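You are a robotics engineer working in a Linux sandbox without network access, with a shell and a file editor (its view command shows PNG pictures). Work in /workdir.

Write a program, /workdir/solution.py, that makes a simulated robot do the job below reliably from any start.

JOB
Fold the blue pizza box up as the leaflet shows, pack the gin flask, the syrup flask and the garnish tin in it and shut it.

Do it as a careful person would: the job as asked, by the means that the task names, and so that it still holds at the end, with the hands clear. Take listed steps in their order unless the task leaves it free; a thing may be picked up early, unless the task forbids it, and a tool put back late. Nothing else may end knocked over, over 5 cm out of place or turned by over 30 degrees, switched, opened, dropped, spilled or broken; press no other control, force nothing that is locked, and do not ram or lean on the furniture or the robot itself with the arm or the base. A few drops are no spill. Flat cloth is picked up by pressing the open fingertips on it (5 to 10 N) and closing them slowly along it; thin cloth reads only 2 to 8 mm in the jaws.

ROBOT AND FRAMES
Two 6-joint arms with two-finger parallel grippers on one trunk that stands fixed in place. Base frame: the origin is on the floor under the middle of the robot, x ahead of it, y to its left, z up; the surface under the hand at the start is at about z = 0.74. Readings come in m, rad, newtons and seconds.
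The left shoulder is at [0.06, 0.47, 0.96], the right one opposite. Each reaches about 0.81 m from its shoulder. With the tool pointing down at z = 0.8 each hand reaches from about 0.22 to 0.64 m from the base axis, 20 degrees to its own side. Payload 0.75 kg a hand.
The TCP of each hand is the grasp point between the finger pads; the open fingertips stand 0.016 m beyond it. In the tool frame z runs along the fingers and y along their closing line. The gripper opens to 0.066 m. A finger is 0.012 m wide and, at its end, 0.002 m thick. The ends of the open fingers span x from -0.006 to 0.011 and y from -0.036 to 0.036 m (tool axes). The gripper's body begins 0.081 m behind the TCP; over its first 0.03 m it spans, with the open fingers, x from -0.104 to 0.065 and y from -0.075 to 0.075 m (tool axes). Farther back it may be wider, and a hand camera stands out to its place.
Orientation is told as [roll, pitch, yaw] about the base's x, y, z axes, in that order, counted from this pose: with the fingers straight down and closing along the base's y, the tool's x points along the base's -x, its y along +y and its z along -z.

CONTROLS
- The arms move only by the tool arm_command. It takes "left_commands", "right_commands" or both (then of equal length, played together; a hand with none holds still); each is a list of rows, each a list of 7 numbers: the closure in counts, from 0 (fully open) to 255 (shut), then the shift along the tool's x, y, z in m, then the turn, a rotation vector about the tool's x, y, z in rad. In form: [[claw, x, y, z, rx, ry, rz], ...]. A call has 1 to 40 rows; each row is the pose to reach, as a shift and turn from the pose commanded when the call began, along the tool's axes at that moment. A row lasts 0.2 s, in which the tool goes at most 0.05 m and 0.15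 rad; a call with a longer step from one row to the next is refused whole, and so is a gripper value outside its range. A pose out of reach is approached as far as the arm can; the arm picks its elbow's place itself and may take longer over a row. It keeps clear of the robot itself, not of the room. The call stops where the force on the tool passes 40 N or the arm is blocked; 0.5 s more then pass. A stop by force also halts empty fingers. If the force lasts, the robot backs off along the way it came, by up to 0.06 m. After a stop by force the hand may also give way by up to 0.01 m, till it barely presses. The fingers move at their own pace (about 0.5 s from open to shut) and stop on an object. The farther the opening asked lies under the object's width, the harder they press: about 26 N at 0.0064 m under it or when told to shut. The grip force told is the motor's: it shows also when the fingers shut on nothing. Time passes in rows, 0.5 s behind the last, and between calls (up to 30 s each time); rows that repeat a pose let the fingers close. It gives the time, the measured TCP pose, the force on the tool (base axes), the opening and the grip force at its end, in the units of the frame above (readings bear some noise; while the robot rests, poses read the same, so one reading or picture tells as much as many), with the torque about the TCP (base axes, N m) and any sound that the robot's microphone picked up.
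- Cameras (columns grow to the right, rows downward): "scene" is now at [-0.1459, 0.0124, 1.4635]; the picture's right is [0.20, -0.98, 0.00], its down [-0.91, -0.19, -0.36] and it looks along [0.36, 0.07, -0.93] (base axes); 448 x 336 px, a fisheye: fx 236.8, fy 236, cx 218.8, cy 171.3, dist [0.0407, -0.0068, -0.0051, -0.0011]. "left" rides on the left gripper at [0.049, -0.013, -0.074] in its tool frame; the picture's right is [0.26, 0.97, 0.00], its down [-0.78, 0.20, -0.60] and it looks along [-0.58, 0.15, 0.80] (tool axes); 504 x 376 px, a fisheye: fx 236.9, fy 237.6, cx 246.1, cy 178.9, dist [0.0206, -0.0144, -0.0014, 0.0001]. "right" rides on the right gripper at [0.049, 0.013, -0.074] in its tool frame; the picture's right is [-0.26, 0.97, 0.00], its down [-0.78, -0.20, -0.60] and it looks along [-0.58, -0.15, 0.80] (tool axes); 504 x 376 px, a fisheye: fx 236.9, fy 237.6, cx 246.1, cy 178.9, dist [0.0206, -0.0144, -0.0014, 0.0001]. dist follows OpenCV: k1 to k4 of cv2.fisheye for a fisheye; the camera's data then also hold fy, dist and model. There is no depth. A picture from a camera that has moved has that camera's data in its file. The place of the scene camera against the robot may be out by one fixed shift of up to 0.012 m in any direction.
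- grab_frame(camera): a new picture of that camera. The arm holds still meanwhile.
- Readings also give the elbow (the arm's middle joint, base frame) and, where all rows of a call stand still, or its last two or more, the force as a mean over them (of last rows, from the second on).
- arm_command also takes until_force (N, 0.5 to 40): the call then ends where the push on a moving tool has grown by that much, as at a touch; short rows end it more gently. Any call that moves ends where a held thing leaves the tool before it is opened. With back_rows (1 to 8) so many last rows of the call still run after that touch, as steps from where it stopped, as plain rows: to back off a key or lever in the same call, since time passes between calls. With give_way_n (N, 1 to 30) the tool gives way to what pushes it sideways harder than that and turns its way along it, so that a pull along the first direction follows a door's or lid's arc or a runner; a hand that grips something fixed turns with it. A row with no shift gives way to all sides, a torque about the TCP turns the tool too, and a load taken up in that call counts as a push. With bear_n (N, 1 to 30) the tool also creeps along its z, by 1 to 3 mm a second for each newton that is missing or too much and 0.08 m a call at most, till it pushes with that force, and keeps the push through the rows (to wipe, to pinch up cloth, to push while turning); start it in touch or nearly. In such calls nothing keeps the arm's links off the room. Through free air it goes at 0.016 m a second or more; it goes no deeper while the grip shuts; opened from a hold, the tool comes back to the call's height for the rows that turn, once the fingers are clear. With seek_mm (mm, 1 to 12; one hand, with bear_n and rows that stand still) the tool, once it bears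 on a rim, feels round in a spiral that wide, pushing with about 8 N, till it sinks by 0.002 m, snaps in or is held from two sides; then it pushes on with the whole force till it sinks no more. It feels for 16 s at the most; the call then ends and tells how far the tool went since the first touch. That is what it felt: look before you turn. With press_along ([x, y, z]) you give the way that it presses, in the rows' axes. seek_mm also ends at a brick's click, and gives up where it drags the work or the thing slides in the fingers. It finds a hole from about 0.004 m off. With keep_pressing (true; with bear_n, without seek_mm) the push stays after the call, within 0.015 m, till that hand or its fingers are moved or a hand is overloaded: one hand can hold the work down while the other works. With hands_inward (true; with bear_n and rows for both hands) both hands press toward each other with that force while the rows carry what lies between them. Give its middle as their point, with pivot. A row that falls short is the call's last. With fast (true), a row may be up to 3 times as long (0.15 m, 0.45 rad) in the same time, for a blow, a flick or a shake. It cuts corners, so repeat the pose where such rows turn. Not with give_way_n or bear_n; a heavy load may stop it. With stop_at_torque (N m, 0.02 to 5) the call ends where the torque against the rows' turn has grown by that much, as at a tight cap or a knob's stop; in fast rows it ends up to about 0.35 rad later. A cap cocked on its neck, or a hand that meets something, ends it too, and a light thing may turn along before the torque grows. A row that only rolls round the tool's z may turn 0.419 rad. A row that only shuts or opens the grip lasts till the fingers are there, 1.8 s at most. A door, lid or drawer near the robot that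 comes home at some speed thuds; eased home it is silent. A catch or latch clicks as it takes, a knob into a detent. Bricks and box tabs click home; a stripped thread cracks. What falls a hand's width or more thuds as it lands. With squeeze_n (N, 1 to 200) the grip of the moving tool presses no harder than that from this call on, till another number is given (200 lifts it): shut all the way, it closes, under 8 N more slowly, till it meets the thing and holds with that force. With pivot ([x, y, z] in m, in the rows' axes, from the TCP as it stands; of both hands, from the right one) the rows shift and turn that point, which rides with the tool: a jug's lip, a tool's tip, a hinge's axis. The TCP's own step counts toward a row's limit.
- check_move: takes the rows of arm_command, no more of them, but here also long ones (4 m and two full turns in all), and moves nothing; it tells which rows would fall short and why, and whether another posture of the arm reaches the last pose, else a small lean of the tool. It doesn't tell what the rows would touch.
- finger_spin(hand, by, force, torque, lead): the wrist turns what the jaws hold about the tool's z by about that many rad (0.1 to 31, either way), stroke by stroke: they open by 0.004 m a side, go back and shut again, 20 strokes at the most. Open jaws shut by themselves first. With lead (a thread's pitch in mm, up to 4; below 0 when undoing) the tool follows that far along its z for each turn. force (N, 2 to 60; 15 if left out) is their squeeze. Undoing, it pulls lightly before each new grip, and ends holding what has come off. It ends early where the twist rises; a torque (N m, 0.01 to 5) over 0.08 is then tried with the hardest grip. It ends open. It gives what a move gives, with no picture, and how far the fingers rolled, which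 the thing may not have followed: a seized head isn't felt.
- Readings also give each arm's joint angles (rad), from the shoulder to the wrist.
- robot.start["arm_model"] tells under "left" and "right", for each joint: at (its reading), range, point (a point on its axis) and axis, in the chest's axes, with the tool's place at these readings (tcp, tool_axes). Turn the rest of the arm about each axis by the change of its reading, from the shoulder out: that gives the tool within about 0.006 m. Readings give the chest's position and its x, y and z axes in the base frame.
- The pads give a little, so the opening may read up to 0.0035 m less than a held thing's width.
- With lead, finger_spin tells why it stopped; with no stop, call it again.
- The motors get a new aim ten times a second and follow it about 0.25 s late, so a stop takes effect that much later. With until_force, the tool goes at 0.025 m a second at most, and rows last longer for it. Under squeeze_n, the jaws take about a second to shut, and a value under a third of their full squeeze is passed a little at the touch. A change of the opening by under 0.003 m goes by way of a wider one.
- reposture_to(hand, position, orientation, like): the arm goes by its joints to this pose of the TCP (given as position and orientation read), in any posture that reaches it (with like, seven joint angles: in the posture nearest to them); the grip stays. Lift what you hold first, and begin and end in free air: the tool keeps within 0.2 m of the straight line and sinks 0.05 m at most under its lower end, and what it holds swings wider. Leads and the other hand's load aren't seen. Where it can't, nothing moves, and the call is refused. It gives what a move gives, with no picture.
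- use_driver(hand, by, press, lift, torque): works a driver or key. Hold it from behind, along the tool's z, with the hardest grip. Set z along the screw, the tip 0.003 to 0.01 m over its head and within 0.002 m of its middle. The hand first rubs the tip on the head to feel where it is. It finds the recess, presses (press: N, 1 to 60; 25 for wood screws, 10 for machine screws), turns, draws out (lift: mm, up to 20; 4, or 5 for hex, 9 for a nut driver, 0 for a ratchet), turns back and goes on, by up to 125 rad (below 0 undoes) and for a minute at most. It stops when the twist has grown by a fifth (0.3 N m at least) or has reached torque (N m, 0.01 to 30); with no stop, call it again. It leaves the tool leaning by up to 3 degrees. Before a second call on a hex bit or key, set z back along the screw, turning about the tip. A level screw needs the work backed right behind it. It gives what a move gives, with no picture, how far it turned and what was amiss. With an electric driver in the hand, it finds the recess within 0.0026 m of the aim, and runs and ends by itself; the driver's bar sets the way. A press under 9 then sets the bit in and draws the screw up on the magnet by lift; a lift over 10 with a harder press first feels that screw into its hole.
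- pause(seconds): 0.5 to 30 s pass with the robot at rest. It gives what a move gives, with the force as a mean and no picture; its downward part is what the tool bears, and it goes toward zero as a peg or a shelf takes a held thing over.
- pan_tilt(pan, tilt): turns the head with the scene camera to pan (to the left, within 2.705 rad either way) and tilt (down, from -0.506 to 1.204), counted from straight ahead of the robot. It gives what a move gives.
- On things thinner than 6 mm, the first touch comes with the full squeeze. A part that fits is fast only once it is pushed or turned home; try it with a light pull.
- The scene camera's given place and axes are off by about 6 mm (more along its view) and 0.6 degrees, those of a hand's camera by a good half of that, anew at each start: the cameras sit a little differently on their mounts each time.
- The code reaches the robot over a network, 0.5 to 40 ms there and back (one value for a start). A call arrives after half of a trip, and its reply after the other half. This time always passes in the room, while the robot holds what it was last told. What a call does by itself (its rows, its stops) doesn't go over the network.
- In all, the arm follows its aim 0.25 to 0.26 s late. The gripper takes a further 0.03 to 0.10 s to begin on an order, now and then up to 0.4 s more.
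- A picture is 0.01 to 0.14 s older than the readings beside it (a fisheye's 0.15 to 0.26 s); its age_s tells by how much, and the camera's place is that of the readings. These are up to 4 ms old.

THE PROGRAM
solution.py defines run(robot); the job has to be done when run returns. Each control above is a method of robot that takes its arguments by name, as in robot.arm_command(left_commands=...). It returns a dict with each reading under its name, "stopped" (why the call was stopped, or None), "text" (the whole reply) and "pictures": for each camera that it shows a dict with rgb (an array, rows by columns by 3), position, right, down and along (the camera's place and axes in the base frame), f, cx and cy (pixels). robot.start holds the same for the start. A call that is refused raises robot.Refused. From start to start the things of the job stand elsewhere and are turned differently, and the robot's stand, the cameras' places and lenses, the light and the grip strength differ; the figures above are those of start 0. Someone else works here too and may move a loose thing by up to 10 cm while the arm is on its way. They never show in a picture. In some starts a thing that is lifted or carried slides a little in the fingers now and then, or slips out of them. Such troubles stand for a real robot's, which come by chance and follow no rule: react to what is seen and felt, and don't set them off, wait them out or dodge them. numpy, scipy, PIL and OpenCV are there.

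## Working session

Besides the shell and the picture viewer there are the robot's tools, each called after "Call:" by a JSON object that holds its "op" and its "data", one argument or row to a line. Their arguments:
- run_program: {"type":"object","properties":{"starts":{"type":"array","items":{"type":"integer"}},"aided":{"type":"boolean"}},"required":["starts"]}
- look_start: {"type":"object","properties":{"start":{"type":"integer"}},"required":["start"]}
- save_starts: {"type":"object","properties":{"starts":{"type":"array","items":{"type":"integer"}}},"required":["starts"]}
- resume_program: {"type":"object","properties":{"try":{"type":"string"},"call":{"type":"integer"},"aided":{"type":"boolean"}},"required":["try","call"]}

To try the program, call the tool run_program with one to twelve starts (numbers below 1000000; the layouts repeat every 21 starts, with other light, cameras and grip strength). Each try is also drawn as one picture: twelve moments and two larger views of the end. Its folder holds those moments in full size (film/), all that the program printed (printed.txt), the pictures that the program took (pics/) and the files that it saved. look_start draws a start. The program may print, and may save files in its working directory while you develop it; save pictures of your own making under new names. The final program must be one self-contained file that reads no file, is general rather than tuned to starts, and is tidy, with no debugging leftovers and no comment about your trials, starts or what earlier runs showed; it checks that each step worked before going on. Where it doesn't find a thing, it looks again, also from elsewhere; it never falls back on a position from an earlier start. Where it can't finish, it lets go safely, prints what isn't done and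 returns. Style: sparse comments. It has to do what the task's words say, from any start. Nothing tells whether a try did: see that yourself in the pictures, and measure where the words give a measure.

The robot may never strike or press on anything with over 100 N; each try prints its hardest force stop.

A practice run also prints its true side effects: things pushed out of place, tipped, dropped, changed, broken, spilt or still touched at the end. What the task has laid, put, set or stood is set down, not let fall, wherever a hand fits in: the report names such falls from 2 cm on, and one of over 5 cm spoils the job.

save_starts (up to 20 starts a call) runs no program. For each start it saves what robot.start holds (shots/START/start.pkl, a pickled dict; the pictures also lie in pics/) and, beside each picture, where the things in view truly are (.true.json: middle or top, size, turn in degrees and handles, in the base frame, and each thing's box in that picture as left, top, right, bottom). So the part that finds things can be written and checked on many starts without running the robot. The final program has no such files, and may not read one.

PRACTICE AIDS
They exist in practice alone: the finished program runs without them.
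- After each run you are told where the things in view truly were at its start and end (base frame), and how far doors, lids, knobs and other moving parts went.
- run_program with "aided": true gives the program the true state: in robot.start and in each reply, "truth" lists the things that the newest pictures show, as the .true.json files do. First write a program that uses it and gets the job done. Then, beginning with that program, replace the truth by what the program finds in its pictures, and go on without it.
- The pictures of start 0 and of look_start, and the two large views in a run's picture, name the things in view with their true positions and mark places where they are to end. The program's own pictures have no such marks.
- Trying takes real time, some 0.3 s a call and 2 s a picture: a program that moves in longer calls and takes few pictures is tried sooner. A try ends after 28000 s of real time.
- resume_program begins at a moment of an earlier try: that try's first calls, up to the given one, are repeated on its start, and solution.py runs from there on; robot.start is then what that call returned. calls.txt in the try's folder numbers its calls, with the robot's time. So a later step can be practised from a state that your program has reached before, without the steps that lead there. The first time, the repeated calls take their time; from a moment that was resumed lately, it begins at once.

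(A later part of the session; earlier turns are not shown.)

```bash
cd /workdir && ls && cat kin.py && cat cam.py && cat bot0.py && cat e.py
```

```text
an1.py
an2.py
bot0.py
cam.py
e.py
fit5.pkl
geo0.py
geo1.py
geo2.py
geo3.py
half.txt
kin.py
lib0.py
pics
runs
sheet.py
shots
solution.py
start0
sv.py
tips.py
v
import math
import numpy as np
from scipy.spatial.transform import Rotation as Rot

D = math.radians
R0 = np.diag([-1.0, 1.0, -1.0])
SIDE = {'left': -1.0, 'right': 1.0}
L1, L2, L3, A1 = 0.3059, 0.3, 0.1998, 0.1963


def Rx(a):
    c, s = math.cos(a), math.sin(a)
    return np.array([[1, 0, 0], [0, c, -s], [0, s, c]])


def Ry(a):
    c, s = math.cos(a), math.sin(a)
    return np.array([[c, 0, s], [0, 1, 0], [-s, 0, c]])


def Rz(a):
    c, s = math.cos(a), math.sin(a)
    return np.array([[c, -s, 0], [s, c, 0], [0, 0, 1]])


def rpy2R(o):
    return Rz(o[2]) @ Ry(o[1]) @ Rx(o[0]) @ R0


def logR(R):
    return Rot.from_matrix(R).as_rotvec()


def expR(v):
    return Rot.from_rotvec(v).as_matrix()


def shoulder(h):
    return np.array([0.06, -0.47 * SIDE[h], 0.96])


def fk(h, q, jac=False):
    s = SIDE[h]
    S = shoulder(h)
    Ra = Rz(s * q[0])
    E = S + Ra @ Ry(q[1] + A1) @ [0, 0, L1]
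    Rf = Ra @ Ry(q[1] + q[2])
    W = E + Rf[:, 2] * L2
    Rg = Rf @ Rz(s * q[3])
    R = Rg @ Ry(q[4]) @ Rz(s * q[5])
    p = W + R[:, 2] * L3
    if not jac:
        return p, R
    ax = [np.array([0, 0, s]), Ra[:, 1], Ra[:, 1], s * Rf[:, 2], Rg[:, 1], s * R[:, 2]]
    pt = [S, S, E, W, W, W]
    return p, R, np.array([np.r_[np.cross(a, p - o), a] for a, o in zip(ax, pt)]).T


def ik(h, p, R, near=None):
    s = SIDE[h]
    w = p - R[:, 2] * L3 - shoulder(h)
    d = np.linalg.norm(w)
    if d > L1 + L2 - 1e-4:
        return None
    head = math.atan2(w[1], w[0])
    lean = math.atan2(math.hypot(w[0], w[1]), w[2])
    a = math.acos((L1 * L1 + d * d - L2 * L2) / (2 * L1 * d))
    b = math.acos((L2 * L2 + d * d - L1 * L1) / (2 * L2 * d))
    q2 = lean - a - A1
    q3 = lean + b - q2
    M = (Rz(head) @ Ry(q2 + q3)).T @ R
    q5 = math.acos(np.clip(M[2, 2], -1, 1))
    q4 = math.atan2(M[1, 2], M[0, 2])
    q6 = math.atan2(M[2, 1], -M[2, 0])
    q = np.array([s * head, q2, q3, s * q4, q5, s * q6])
    if near is not None:
        wrap = lambda x: (x + math.pi) % (2 * math.pi) - math.pi
        alt = q * [1, 1, 1, 1, -1, 1] + [0, 0, 0, math.pi, 0, math.pi]
        cands = [near + wrap(c - near) for c in (q, alt)]
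        q = min(cands, key=lambda c: np.abs(c - near).sum())
    return q


def q6(r, h):
    return np.delete(np.array(r[h + '_joint angles']), 2)
import cv2


class Cam:
    """A fisheye picture with its pose: R's columns are right, down, along."""

    def __init__(self, d):
        self.rgb = np.asarray(d['rgb'])
        self.p = np.array(d['position'], float)
        u, _, vt = np.linalg.svd(np.array([d['right'], d['down'], d['along']], float).T)
        self.R = u @ vt
        self.f = np.array([d['f'], d.get('fy', d['f'])], float)
        self.c = np.array([d['cx'], d['cy']], float)
        self.k = np.array(d.get('dist', [0, 0, 0, 0]), float)

    def bend(self, t):
        s, k = t * t, self.k
        return t * (1 + s * (k[0] + s * (k[1] + s * (k[2] + s * k[3]))))

    def pixel(self, X):
        r = np.maximum(np.hypot(X[..., 0], X[..., 1]), 1e-9)
        t = np.minimum(np.arctan2(r, X[..., 2]), 1.35)
        return X[..., :2] * (self.bend(t) / r)[..., None] * self.f + self.c

    def project(self, P):
        return self.pixel((np.asarray(P, float) - self.p) @ self.R)

    def ray(self, uv):
        m = (np.asarray(uv, float) - self.c) / self.f
        r = np.maximum(np.linalg.norm(m, axis=-1), 1e-9)
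        t = r.copy()
        for _ in range(6):
            t = np.minimum(t + r - self.bend(t), 1.4)
        return np.concatenate([m * (np.sin(t) / r)[..., None], np.cos(t)[..., None]], -1)

    def on_plane(self, uv, z):
        d = self.ray(uv) @ self.R.T
        return self.p + d * ((z - self.p[2]) / np.minimum(d[..., 2], -1e-3))[..., None]


def sample(img, uv):
    m = uv.astype(np.float32)
    return cv2.remap(img, m[..., 0], m[..., 1], cv2.INTER_LINEAR, borderMode=cv2.BORDER_CONSTANT)
import pickle
np.set_printoptions(suppress=True, linewidth=200)
LOG = []
class Bot:
    def __init__(s, robot):
        s.r = robot; s.last = robot.start
        s.cmd = {h: [s.pos(h), s.rot(h)] for h in SIDE}
        if s.last['t'] == 0:
            for h in SIDE: s.cmd[h][1] = R0.copy()
        s.grip = {h: int(round(255 * (1 - min(1, s.last[h + '_opening'] / 0.066)))) for h in SIDE}
        s.log('start', s.last)
    def log(s, what, r, **k):
        LOG.append(dict(what=what, r={a: b for a, b in r.items() if a not in ('text', 'scene', 'left', 'right')}, cmd={h: [x.copy() for x in s.cmd[h]] for h in SIDE}, last={a: b for a, b in s.last.items() if a not in ('text', 'pictures', 'truth', 'scene', 'left', 'right')}, **k))
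    def save(s): pickle.dump(LOG, open('log.pkl', 'wb'))
    def pos(s, h): return np.array(s.last[h + '_position'])
    def rot(s, h): return rpy2R(s.last[h + '_orientation'])
    def pic(s, c):
        r = s.r.grab_frame(camera=c); s.log('pic', r, cam=c); return r['pictures'][c]
    def pause(s, t):
        s.last = s.r.pause(seconds=t); s.log('pause', s.last); return s.last
    def path(s, h, pts, step=0.04, astep=0.14, hold=0, quiet=False, **kw):
        p0, Ra = s.cmd[h]; pc, Rc = p0, Ra; rows = []
        g = s.grip[h]
        for p, R, gg in pts:
            p = pc if p is None else np.array(p, float); R = Rc if R is None else R
            g0 = g; g = g if gg is None else gg
            rv = logR(Rc.T @ R)
            n = max(1, int(math.ceil(max(np.linalg.norm(p - pc) / step, np.linalg.norm(rv) / astep))))
            for k in range(1, n + 1):
                pk, Rk = pc + (p - pc) * k / n, Rc @ expR(rv * k / n)
                if ik(h, pk, Rk) is None: raise Exception('out of reach %s %s' % (h, pk))
                rows.append([int(g0 + (g - g0) * k / n)] + list(map(float, Ra.T @ (pk - p0))) + list(map(float, logR(Ra.T @ Rk))))
            pc, Rc = p, R
        rows += [rows[-1]] * hold
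        s.last = s.r.arm_command(**{h + '_commands': rows}, **kw)
        s.cmd[h] = [pc, Rc]; s.grip[h] = g
        s.log('move', s.last, h=h, kw=kw)
        if not quiet: print('%.1f' % s.last['t'], h[0], 'cmd', np.round(pc * 1000, 1), 'err', np.round((s.pos(h) - pc) * 1000, 1), np.round(np.degrees(logR(s.rot(h) @ Rc.T)), 1), 'F', s.last[h + '_contact_force'], 'op', s.last[h + '_opening'], s.last['stopped'] or '', s.last.get('sound', ''))
        if s.last['stopped'] or 'bear_n' in kw: s.cmd[h] = [s.pos(h), Rc]
        return s.last
    def move(s, h, p=None, R=None, g=None, **kw): return s.path(h, [(p, R, g)], **kw)
def angles(r):
    return {t['name'].replace('blue pizza box ', ''): t['now'] for t in r.get('truth', []) if 'now' in t and abs(t['now']) > 0.5}
def boxpose(r):
    for t in r.get('truth', []):
        if t['name'] == 'blue pizza box': return t['centre'], t['yaw'], t['tilt']
def run(robot):
    b = Bot(robot)
    try: main(b)
    finally: b.save()
def tool(head, tilt, yaw):
    # fingers lean `tilt` toward heading `head`; yaw = turn about the fingers
    a = Rz(head) @ [0, -1, 0]
    return expR(a * tilt) @ Rz(yaw) @ R0
def tcp(tip, R, y=0.0): return np.array(tip) - R @ [0, y, 0.016]
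def main(b):
    RB = Rz(D(-6.1)); PB = np.array([0.352, -0.12, 0.74])
    W = lambda x, y, z: PB + RB @ np.array([x, y, z]) / 1000
    b.last = b.r.pan_tilt(pan=-0.2, tilt=0.95)
    RL = tool(D(-65), D(35), D(-65))
    b.move('right', [0.40, -0.25, 0.95], R0)
    b.move('left', tcp(W(-20, 50, 100), RL), RL, g=255)
    b.move('left', tcp(W(-20, 50, 15), RL), RL)
    for z in (5, 0, -5, -10, -15): b.move('left', tcp(W(-20, 50, z), RL), RL)
    b.pic('left')
    RR = tool(D(174), D(8), D(84))
    print(RR)
    b.move('right', tcp(W(158, -30, 60), RR, -0.033), RR, g=0)
    b.move('right', tcp(W(158, -30, 10), RR, -0.033), RR)
    b.pic('right')
    for z in (0, -5, -10): b.move('right', tcp(W(158, -30, z), RR, -0.033), RR)
    for x in (150, 145, 140, 135):
        b.move('right', tcp(W(x, -30, -8), RR, -0.033), RR); print(boxpose(b.last), angles(b.last))
    b.pic('right')
    for x, z in ((135, 0), (135, 8), (134, 15), (131, 22), (125, 28), (115, 32), (100, 35), (90, 35)):
        b.move('right', tcp(W(x, -30, z), RR, -0.033), RR); print(boxpose(b.last), angles(b.last))
    b.pic('right'); b.pic('scene'); print(angles(b.last))
    for x, z in ((130, 35), (80, 35), (130, 35), (70, 30), (130, 35), (60, 22), (130, 35)):
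        b.move('right', tcp(W(x, -30, z), RR, -0.033), RR); print(boxpose(b.last), angles(b.last))
    for k in range(3): print(angles(b.pause(5)))
    b.pic('right'); b.pic('left')
```

View /workdir/start0/pics/000_scene.png

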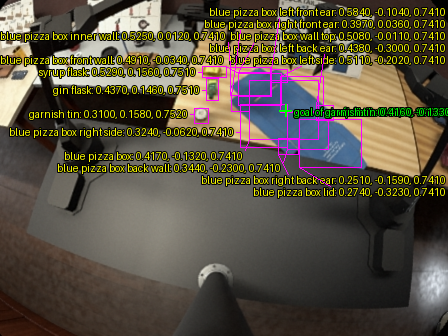

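```bash
cd /workdir && ls v runs runs/* | head -80; cat geo2.py; cat half.txt; cat tips.py; cat sheet.py
```

```text
runs:
002_start6
003_start0
004_start0
005_start1
006_start0
006_start1
006_start2
006_start3
006_start4
006_start5
006_start6
006_start7
006_start8
006_start9
007_start10
007_start11
007_start12
007_start13
007_start14
007_start15
007_start16
007_start17
007_start18
007_start19
008_start3

runs/002_start6:
pics

runs/003_start0:
calls.txt
film
film.png
pics
printed.txt
solution.py

runs/004_start0:
calls.txt
film
film.png
pics
printed.txt
solution.py

runs/005_start1:
calls.txt
film
film.png
log.pkl
pics
printed.txt
solution.py

runs/006_start0:
calls.txt
film
film.png
log.pkl
pics
printed.txt
solution.py

runs/006_start1:
calls.txt
film
film.png
log.pkl
pics
printed.txt
solution.py

runs/006_start2:
calls.txt
film
film.png
log.pkl
pics
printed.txt
exec(open('geo1.py').read().split('if __name')[0])
half=[(0,199.5),(30,199.5),(30,205),(62,205),(62,199.5),(88,199.5),(88,154),None,(95,151.6),(130,151.6),(141,138),(141,94),(142.8,93),(142.8,-93),(141,-94),(141,-138),(130,-150.3),(95,-150.3),None,(110,-165),(127,-198),(127,-312),(87,-330.8),(70,-371.8),(0,-371.8)]
import sys,os
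if os.path.exists('half.txt'): half=eval(open('half.txt').read())
def segs(half):
    S=[]
    for a,b in zip(half[:-1],half[1:]):
        if a is None or b is None: continue
        a=np.array(a,float);b=np.array(b,float); n=max(1,int(np.linalg.norm(b-a)/3)); t=(b-a)/np.linalg.norm(b-a); nr=np.array([-t[1],t[0]])
        if np.linalg.norm(b-a)<8: continue
        for k in range(1,n):
            p=a+(b-a)*k/n
            S.append([*p,*nr]); S.append([-p[0],p[1],-nr[0],nr[1]])
    return np.array(S)
S=segs(half); P=np.c_[S[:,:2]/1000,np.zeros(len(S))]@RB.T+PB; N=np.c_[S[:,2:],np.zeros(len(S))]@RB.T
def fit(c):
    f=cv2.GaussianBlur(c.rgb.astype(np.float32),(0,0),0.7)
    bl=(f[...,2]-f[...,0]); br=f.max(2)
    blue=((bl>0.25*br)&(br>50)).astype(np.float32); wood=((bl<-0.12*br)&(br>70)).astype(np.float32)
    p0,R0_=c.p.copy(),c.R.copy(); x=np.zeros(6)
    for W in (40,30,20,12,8,5,4,4):
        uv=c.project(P); n=c.project(P+N*0.001)-uv; t=c.project(P+np.cross(N,[0,0,1])*0.001)-uv
        nn=np.c_[-t[:,1],t[:,0]]; nn/=np.linalg.norm(nn,axis=1)[:,None]+1e-9; nn*=np.sign((nn*n).sum(1))[:,None]
        s=np.arange(-W-5,W+5.01,0.5); U=uv[:,None]+nn[:,None]*s[None,:,None]
        B=sample(blue,U); Wd=sample(wood,U); V=sample(bl,U)
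        sc=np.minimum(B[:,:-18],B[:,3:-15])*np.minimum(Wd[:,18:],Wd[:,15:-3])*(V[:,7:-11]-V[:,11:-7])
        i=np.argmax(sc*np.exp(-(s[9:-9]/W)**2/2),1); ar=np.arange(len(i)); ok=sc[ar,i]>10
        prof=V[ar[:,None],i[:,None]+np.arange(19)]; hi=prof[:,:3].mean(1); lo=prof[:,-3:].mean(1)
        d=s[i]-0.25+0.5*np.clip((prof-lo[:,None])/(hi-lo+1e-6)[:,None],0,1).sum(1)
        T=uv+nn*d[:,None]
        def res(x):
            c.p=p0+x[:3]; c.R=expR(x[3:])@R0_
            return np.r_[((c.project(P[ok])-T[ok])*nn[ok]).sum(1),x[:3]/0.02,x[3:]/0.1]
        o=least_squares(res,x,loss='cauchy',f_scale=max(0.6,W/6),x_scale=[.01]*3+[.05]*3); x=o.x; r=res(x)
    return x,ok.sum(),np.median(np.abs(r)),np.maximum(blue,wood)
acc=0;ws=0;out=[]
for c in cams:
    p0,Rr=c.p.copy(),c.R.copy()
    x,n,e,m=fit(c); out.append((p0,Rr,c.p,c.R,n,e)); print(x[:3]*1000,np.degrees(x[3:]),n,round(e,2))
    if e<0.6 and n>120:
        Q=G@RB.T+PB; uv=c.project(Q); m=cv2.morphologyEx(m,cv2.MORPH_CLOSE,np.ones((7,7))); m=cv2.erode(m,np.ones((9,9)))
        dv=Q-c.p; dist=np.linalg.norm(dv,axis=-1)
        w=sample(m,uv)*(np.abs(dv[...,2])/dist**2)**5
        acc=acc+sample(c.rgb,uv)*w[...,None]; ws=ws+w
im=(acc/(ws[...,None]+1e-9)).astype(np.uint8)[...,::-1]; cv2.imwrite('v/ortho.png',im); pickle.dump(out,open('fit5.pkl','wb'))
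[(0,202),(31,202),None,(34,205),(67,205),None,(70,202),(86.3,202),(88.3,154),None,(95,151.6),(131.5,151.6),(141.3,131),(141.3,94),None,(142.8,91),(142.8,-91),None,(141.3,-94),(141.3,-131),(131.5,-150.5),(95,-150.5),None,(97,-156.5),(105,-162),(113,-171),(120,-182),(128,-198),(128,-306),(88,-322.5),None,(82,-331),(70,-372),(0,-372)]
exec(open('kin.py').read()); exec(open('cam.py').read())
import pickle
from scipy.optimize import least_squares
np.set_printoptions(suppress=True, linewidth=200, precision=2)
def edges(c,P,T,sgn,W):
    g=cv2.GaussianBlur(c.rgb.max(2).astype(np.float32),(0,0),0.6)
    uv=c.project(P); t=c.project(P+T*1e-4)-uv; n=np.c_[-t[:,1],t[:,0]]*sgn[:,None]; n/=np.linalg.norm(n,axis=1)[:,None]
    s=np.arange(-W-3,W+3.01,0.5); V=sample(g,uv[:,None]+n[:,None]*s[None,:,None])
    sc=(V[:,8:-4]-V[:,4:-8])*(V[:,:-12]<75)/(V[:,:-12]+20)
    i=np.argmax(sc,1); ar=np.arange(len(i)); prof=V[ar[:,None],i[:,None]+np.arange(13)]
    lo=prof[:,:2].mean(1); hi=prof[:,-2:].mean(1); ok=(hi-lo>30)&(lo<75)
    d=s[i]-0.25+0.5*np.clip((hi[:,None]-prof)/(hi-lo+1e-6)[:,None],0,1).sum(1)
    return uv+n*d[:,None],n,ok
def model(m):
    a,b,da,dc=m[0:3],m[3:6],np.r_[m[6:8],-1],np.r_[m[8:10],-1]
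    P=[];T=[]
    for s in np.linspace(0.002,0.022,10): P.append(a+da*s);T.append(-da)
    for s in np.linspace(0.15,0.85,8): P.append(a+(b-a)*s);T.append((b-a)*100)
    for s in np.linspace(0.002,0.03,12): P.append(b+dc*s);T.append(dc)
    P=np.array(P);T=np.array(T)
    return np.r_[P,P*[1,-1,1]],np.r_[T,T*[1,-1,1]],np.r_[-np.ones(30),np.ones(30)]
data=[]
for i in range(20):
    L=pickle.load(open(f'runs/{"006" if i<10 else "007"}_start{i}/log.pkl','rb'))
    for e in [L[0]]:
      for h in SIDE:
        c=Cam(e['r']['pictures'][h]); l=e['last']; R=rpy2R(l[h+'_orientation']); c.p=R.T@(c.p-l[h+'_position']); c.R=R.T@c.R
        data.append([h,i,c,c.p.copy(),c.R.copy(),np.zeros(6),l[h+'_opening']])
for h in SIDE:
    print(h,np.mean([d[3] for d in data if d[0]==h],0)*1000,np.std([d[3] for d in data if d[0]==h],0)*1000, np.std([d[2].c for d in data if d[0]==h],0), np.std([d[2].f for d in data if d[0]==h],0))
    print(np.round(np.mean([d[4] for d in data if d[0]==h],0),4).tolist(), np.std([logR(d[4]@data[h=='right'][4].T) for d in data if d[0]==h],0)*57.3)
c=data[1][2]
for uv in ((160,155),(168.5,172),(315.5,116.5),(317,138),(130,172),(157,240),(380,129),(367,250)):
    d=c.ray(np.array(uv,float))@c.R.T; y=0.033*np.sign(d[1]); print(uv,(c.p+d*(y-c.p[1])/d[1])*1000)
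m=np.array([0.006,0.033,0.016,-0.006,0.033,0.016,0.25,0.3,-0.2,0.0])
def setc(d,x): d[2].p=d[3]+x[:3]; d[2].R=expR(x[3:])@d[4]
for it,W in enumerate((22,16,10,6,4,3,3,3,3)):
    P,T,sg=model(m); obs=[]
    for d in data:
        U,n,ok=edges(d[2],P,T,sg,W)
        def res(x): setc(d,x); return np.r_[((d[2].project(P)-U)*n).sum(1)[ok],x[:3]/0.002,x[3:]/0.005]
        d[5]=least_squares(res,d[5],loss='cauchy',f_scale=max(0.7,W/5),x_scale=0.002).x; setc(d,d[5]); obs.append((U,n,ok))
    if it<1: continue
    def res(z):
        mm=m.copy(); mm[[0,2,3,6,7,8]]=z[:6]; mm[5]=mm[2]; PP=model(mm)[0]; out=[]
        for d,(U,n,ok) in zip(data,obs):
            x=d[5]+z[6:]*([1,1,1,1,1,1] if d[0]=='left' else [1,-1,1,-1,1,-1]); setc(d,x); out+=[((d[2].project(PP)-U)*n).sum(1)[ok],x[:3]/0.002,x[3:]/0.005]
        return np.concatenate(out)
    o=least_squares(res,np.r_[m[[0,2,3,6,7,8]],np.zeros(6)],loss='cauchy',x_scale=[.001]*3+[.05]*3+[0.002]*6); m[[0,2,3,6,7,8]]=o.x[:6]; m[5]=m[2]
    for d in data: d[5]=d[5]+o.x[6:]*([1,1,1,1,1,1] if d[0]=='left' else [1,-1,1,-1,1,-1]); setc(d,d[5])
    print(W,m[:6]*1000,m[6:].round(3).tolist(),np.median(np.abs(o.fun)))
X=np.array([d[5] for d in data]); print(X.mean(0)*1000,X.std(0)*1000,[int(o[2].sum()) for o in obs])
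import sys,cv2,numpy as np,os
# usage: sheet.py out cols scale rot files...
out,cols,sc,rot=sys.argv[1],int(sys.argv[2]),float(sys.argv[3]),int(sys.argv[4])
ims=[]
for f in sys.argv[5:]:
    im=cv2.imread(f)
    if rot and 'scene' not in f and 'film' not in f: im=cv2.rotate(im,cv2.ROTATE_180)
    im=cv2.resize(im,None,fx=sc,fy=sc,interpolation=cv2.INTER_CUBIC if sc>1 else cv2.INTER_AREA)
    cv2.putText(im,os.path.basename(f)[:-4],(3,14),0,0.5,(0,255,255),1)
    ims.append(im)
H=max(i.shape[0] for i in ims);W=max(i.shape[1] for i in ims)
ims=[cv2.copyMakeBorder(i,0,H-i.shape[0],0,W-i.shape[1],0) for i in ims]
while len(ims)%cols: ims.append(np.zeros_like(ims[0]))
cv2.imwrite(out,np.vstack([np.hstack(ims[i:i+cols]) for i in range(0,len(ims),cols)]))
```

```bash
cd /workdir && python3 -c "
import pickle
s=pickle.load(open('shots/0/start.pkl','rb'))
print(s.keys())
print(s['text'][:3000])
"; cat start0/pics/000_right.json; echo; cat start0/pics/000_left.json; ls shots/0 shots/0/pics; python3 -c "
import json
for t in json.load(open('shots/0/pics/000_scene.true.json')): print(t)
" | cut -c1-420
```

```text
dict_keys(['stopped', 'text', 't', 'left_position', 'left_orientation', 'left_contact_force', 'left_ft_torque', 'left_opening', 'left_grasp_force', 'left_joint angles', 'left_elbow', 'right_position', 'right_orientation', 'right_contact_force', 'right_ft_torque', 'right_opening', 'right_grasp_force', 'right_joint angles', 'right_elbow', 'chest position', 'chest axes', 'head pan, tilt', 'pictures', 'arm_model'])
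t: 0.0
left_position: [0.3331, 0.1217, 1.0543]
left_orientation: [0.01, 0.007, 0.0]
left_contact_force: [-0.1, -0.3, -0.4]
left_ft_torque: [0.05, 0.02, -0.01]
left_opening: 0.066
left_grasp_force: 0.0
left_joint angles: [0.906, 0.302, 0.0, 1.183, 0.0, 1.669, 0.904]
left_elbow: [0.1501, 0.3551, 1.229]
right_position: [0.394, -0.1389, 0.9727]
right_orientation: [-0.01, 0.009, 0.0]
right_contact_force: [1.2, 1.3, 0.5]
right_ft_torque: [0.08, -0.02, -0.02]
right_opening: 0.066
right_grasp_force: 0.0
right_joint angles: [0.782, 0.415, 0.0, 1.283, -0.002, 1.457, 0.78]
right_elbow: [0.1838, -0.346, 1.211]
chest position: [0.0, -0.0004, 0.9599]
chest axes: [[1.0, 0.0, 0.0], [0.0, 1.0, 0.0], [0.0, 0.0, 1.0]]
head pan, tilt: [0.201, 1.201]
{"position": [0.3463, -0.1264, 1.0472], "right": [0.2559, 0.9666, -0.0121], "down": [0.7806, -0.1992, 0.5924], "along": [0.5702, -0.161, -0.8056], "f": 236.9, "cx": 246.1, "cy": 178.9, "fy": 237.6, "dist": [0.0206, -0.0144, -0.0014, 0.0001], "model": "fisheye", "age_s": 0.206}
{"position": [0.2855, 0.1081, 1.1271], "right": [-0.2549, 0.9669, 0.0116], "down": [0.7796, 0.1984, 0.5939], "along": [0.572, 0.1605, -0.8044], "f": 236.9, "cx": 246.1, "cy": 178.9, "fy": 237.6, "dist": [0.0206, -0.0144, -0.0014, 0.0001], "model": "fisheye", "age_s": 0.181}shots/0:
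pics
start.pkl

shots/0/pics:
000_left.json
000_left.png
000_left.true.json
000_right.json
000_right.png
000_right.true.json
000_scene.json
000_scene.png
000_scene.true.json
time_s
things
```

```bash
cd /workdir && python3 -c "
import json
for t in json.load(open('shots/0/pics/000_scene.true.json'))['things']: print(t)
" | cut -c1-520; python3 sheet.py v/a.png 2 1.6 0 shots/0/pics/000_left.png shots/0/pics/000_right.png shots/1/pics/000_left.png shots/1/pics/000_right.png
```

```text
{'name': 'blue pizza box', 'centre': [0.417, -0.132, 0.741], 'size': [0.183, 0.193, 0.003], 'yaw': 143.0, 'tilt': 0, 'foot_top_z': [0.74, 0.743], 'box': [249, 80, 318, 139]}
{'name': 'gin flask', 'centre': [0.437, 0.146, 0.751], 'size': [0.04, 0.093, 0.022], 'yaw': 98.0, 'tilt': 0, 'foot_top_z': [0.74, 0.762], 'box': [206, 78, 218, 100]}
{'name': 'blue pizza box inside', 'top': [0.416, -0.133, 0.743], 'size': [0.156, 0.156], 'yaw': 143.0}
{'name': 'syrup flask', 'centre': [0.529, 0.156, 0.751], 'size': [0.04, 0.093, 0.022], 'yaw': -178.0, 'tilt': 0, 'foot_top_z': [0.74, 0.762], 'box': [202, 66, 226, 77]}
{'name': 'garnish tin', 'centre': [0.31, 0.158, 0.752], 'size': [0.048, 0.048, 0.024], 'yaw': 1.0, 'tilt': 0, 'foot_top_z': [0.74, 0.764], 'box': [194, 108, 208, 123]}
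{'name': 'blue pizza box back wall', 'centre': [0.344, -0.23, 0.741], 'moves': 'turns', 'axis': [-0.8, 0.6, 0.0], 'pivot': [0.359, -0.209, 0.741], 'now': -0.0, 'shut_open': [90.0, 0.0], 'box': [287, 111, 328, 149]}
{'name': 'blue pizza box right side', 'centre': [0.324, -0.062, 0.741], 'moves': 'turns', 'axis': [0.6, 0.8, 0.0], 'pivot': [0.344, -0.077, 0.741], 'now': 0.0, 'shut_open': [90.0, 0.0], 'box': [240, 104, 287, 147]}
{'name': 'blue pizza box left side', 'centre': [0.511, -0.202, 0.741], 'moves': 'turns', 'axis': [-0.6, -0.8, 0.0], 'pivot': [0.49, -0.187, 0.741], 'now': 0.0, 'shut_open': [90.0, 0.0], 'box': [280, 76, 323, 112]}
{'name': 'blue pizza box front wall', 'centre': [0.491, -0.034, 0.741], 'moves': 'turns', 'axis': [0.8, -0.6, 0.0], 'pivot': [0.475, -0.055, 0.741], 'now': -0.0, 'shut_open': [90.0, 0.0], 'box': [238, 73, 281, 105]}
{'name': 'blue pizza box right back ear', 'centre': [0.251, -0.159, 0.741], 'handles': [[0.241, -0.179, 0.741]], 'moves': 'turns', 'axis': [-0.8, 0.6, 0.0], 'pivot': [0.267, -0.136, 0.741], 'now': 0.0, 'shut_open': [90.0, 0.0], 'box': [278, 138, 298, 154]}
{'name': 'blue pizza box left back ear', 'centre': [0.438, -0.3, 0.741], 'handles': [[0.416, -0.311, 0.741]], 'moves': 'turns', 'axis': [-0.8, 0.6, 0.0], 'pivot': [0.456, -0.277, 0.741], 'now': 0.0, 'shut_open': [90.0, 0.0], 'box': [316, 105, 333, 120]}
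{'name': 'blue pizza box wall top', 'centre': [0.508, -0.011, 0.741], 'moves': 'turns', 'axis': [0.8, -0.6, 0.0], 'pivot': [0.506, -0.014, 0.741], 'now': -0.0, 'shut_open': [90.0, 0.0], 'box': [238, 72, 271, 96]}
{'name': 'blue pizza box right front ear', 'centre': [0.397, 0.036, 0.741], 'handles': [[0.414, 0.052, 0.741]], 'moves': 'turns', 'axis': [0.8, -0.6, 0.0], 'pivot': [0.379, 0.013, 0.741], 'now': -0.0, 'shut_open': [90.0, 0.0], 'box': [231, 95, 249, 111]}
{'name': 'blue pizza box left front ear', 'centre': [0.584, -0.104, 0.741], 'handles': [[0.59, -0.08, 0.741]], 'moves': 'turns', 'axis': [0.8, -0.6, 0.0], 'pivot': [0.567, -0.128, 0.741], 'now': -0.0, 'shut_open': [90.0, 0.0], 'box': [271, 69, 287, 82]}
{'name': 'blue pizza box inner wall', 'centre': [0.525, 0.012, 0.741], 'handles': [[0.535, 0.025, 0.741]], 'moves': 'turns', 'axis': [0.8, -0.6, 0.0], 'pivot': [0.51, -0.009, 0.741], 'now': -0.0, 'shut_open': [90.0, 0.0], 'box': [230, 67, 270, 95]}
{'name': 'blue pizza box lid', 'centre': [0.274, -0.323, 0.741], 'moves': 'turns', 'axis': [-0.8, 0.6, 0.0], 'pivot': [0.329, -0.25, 0.741], 'now': -0.0, 'shut_open': [90.0, 0.0], 'box': [299, 119, 361, 167]}
```

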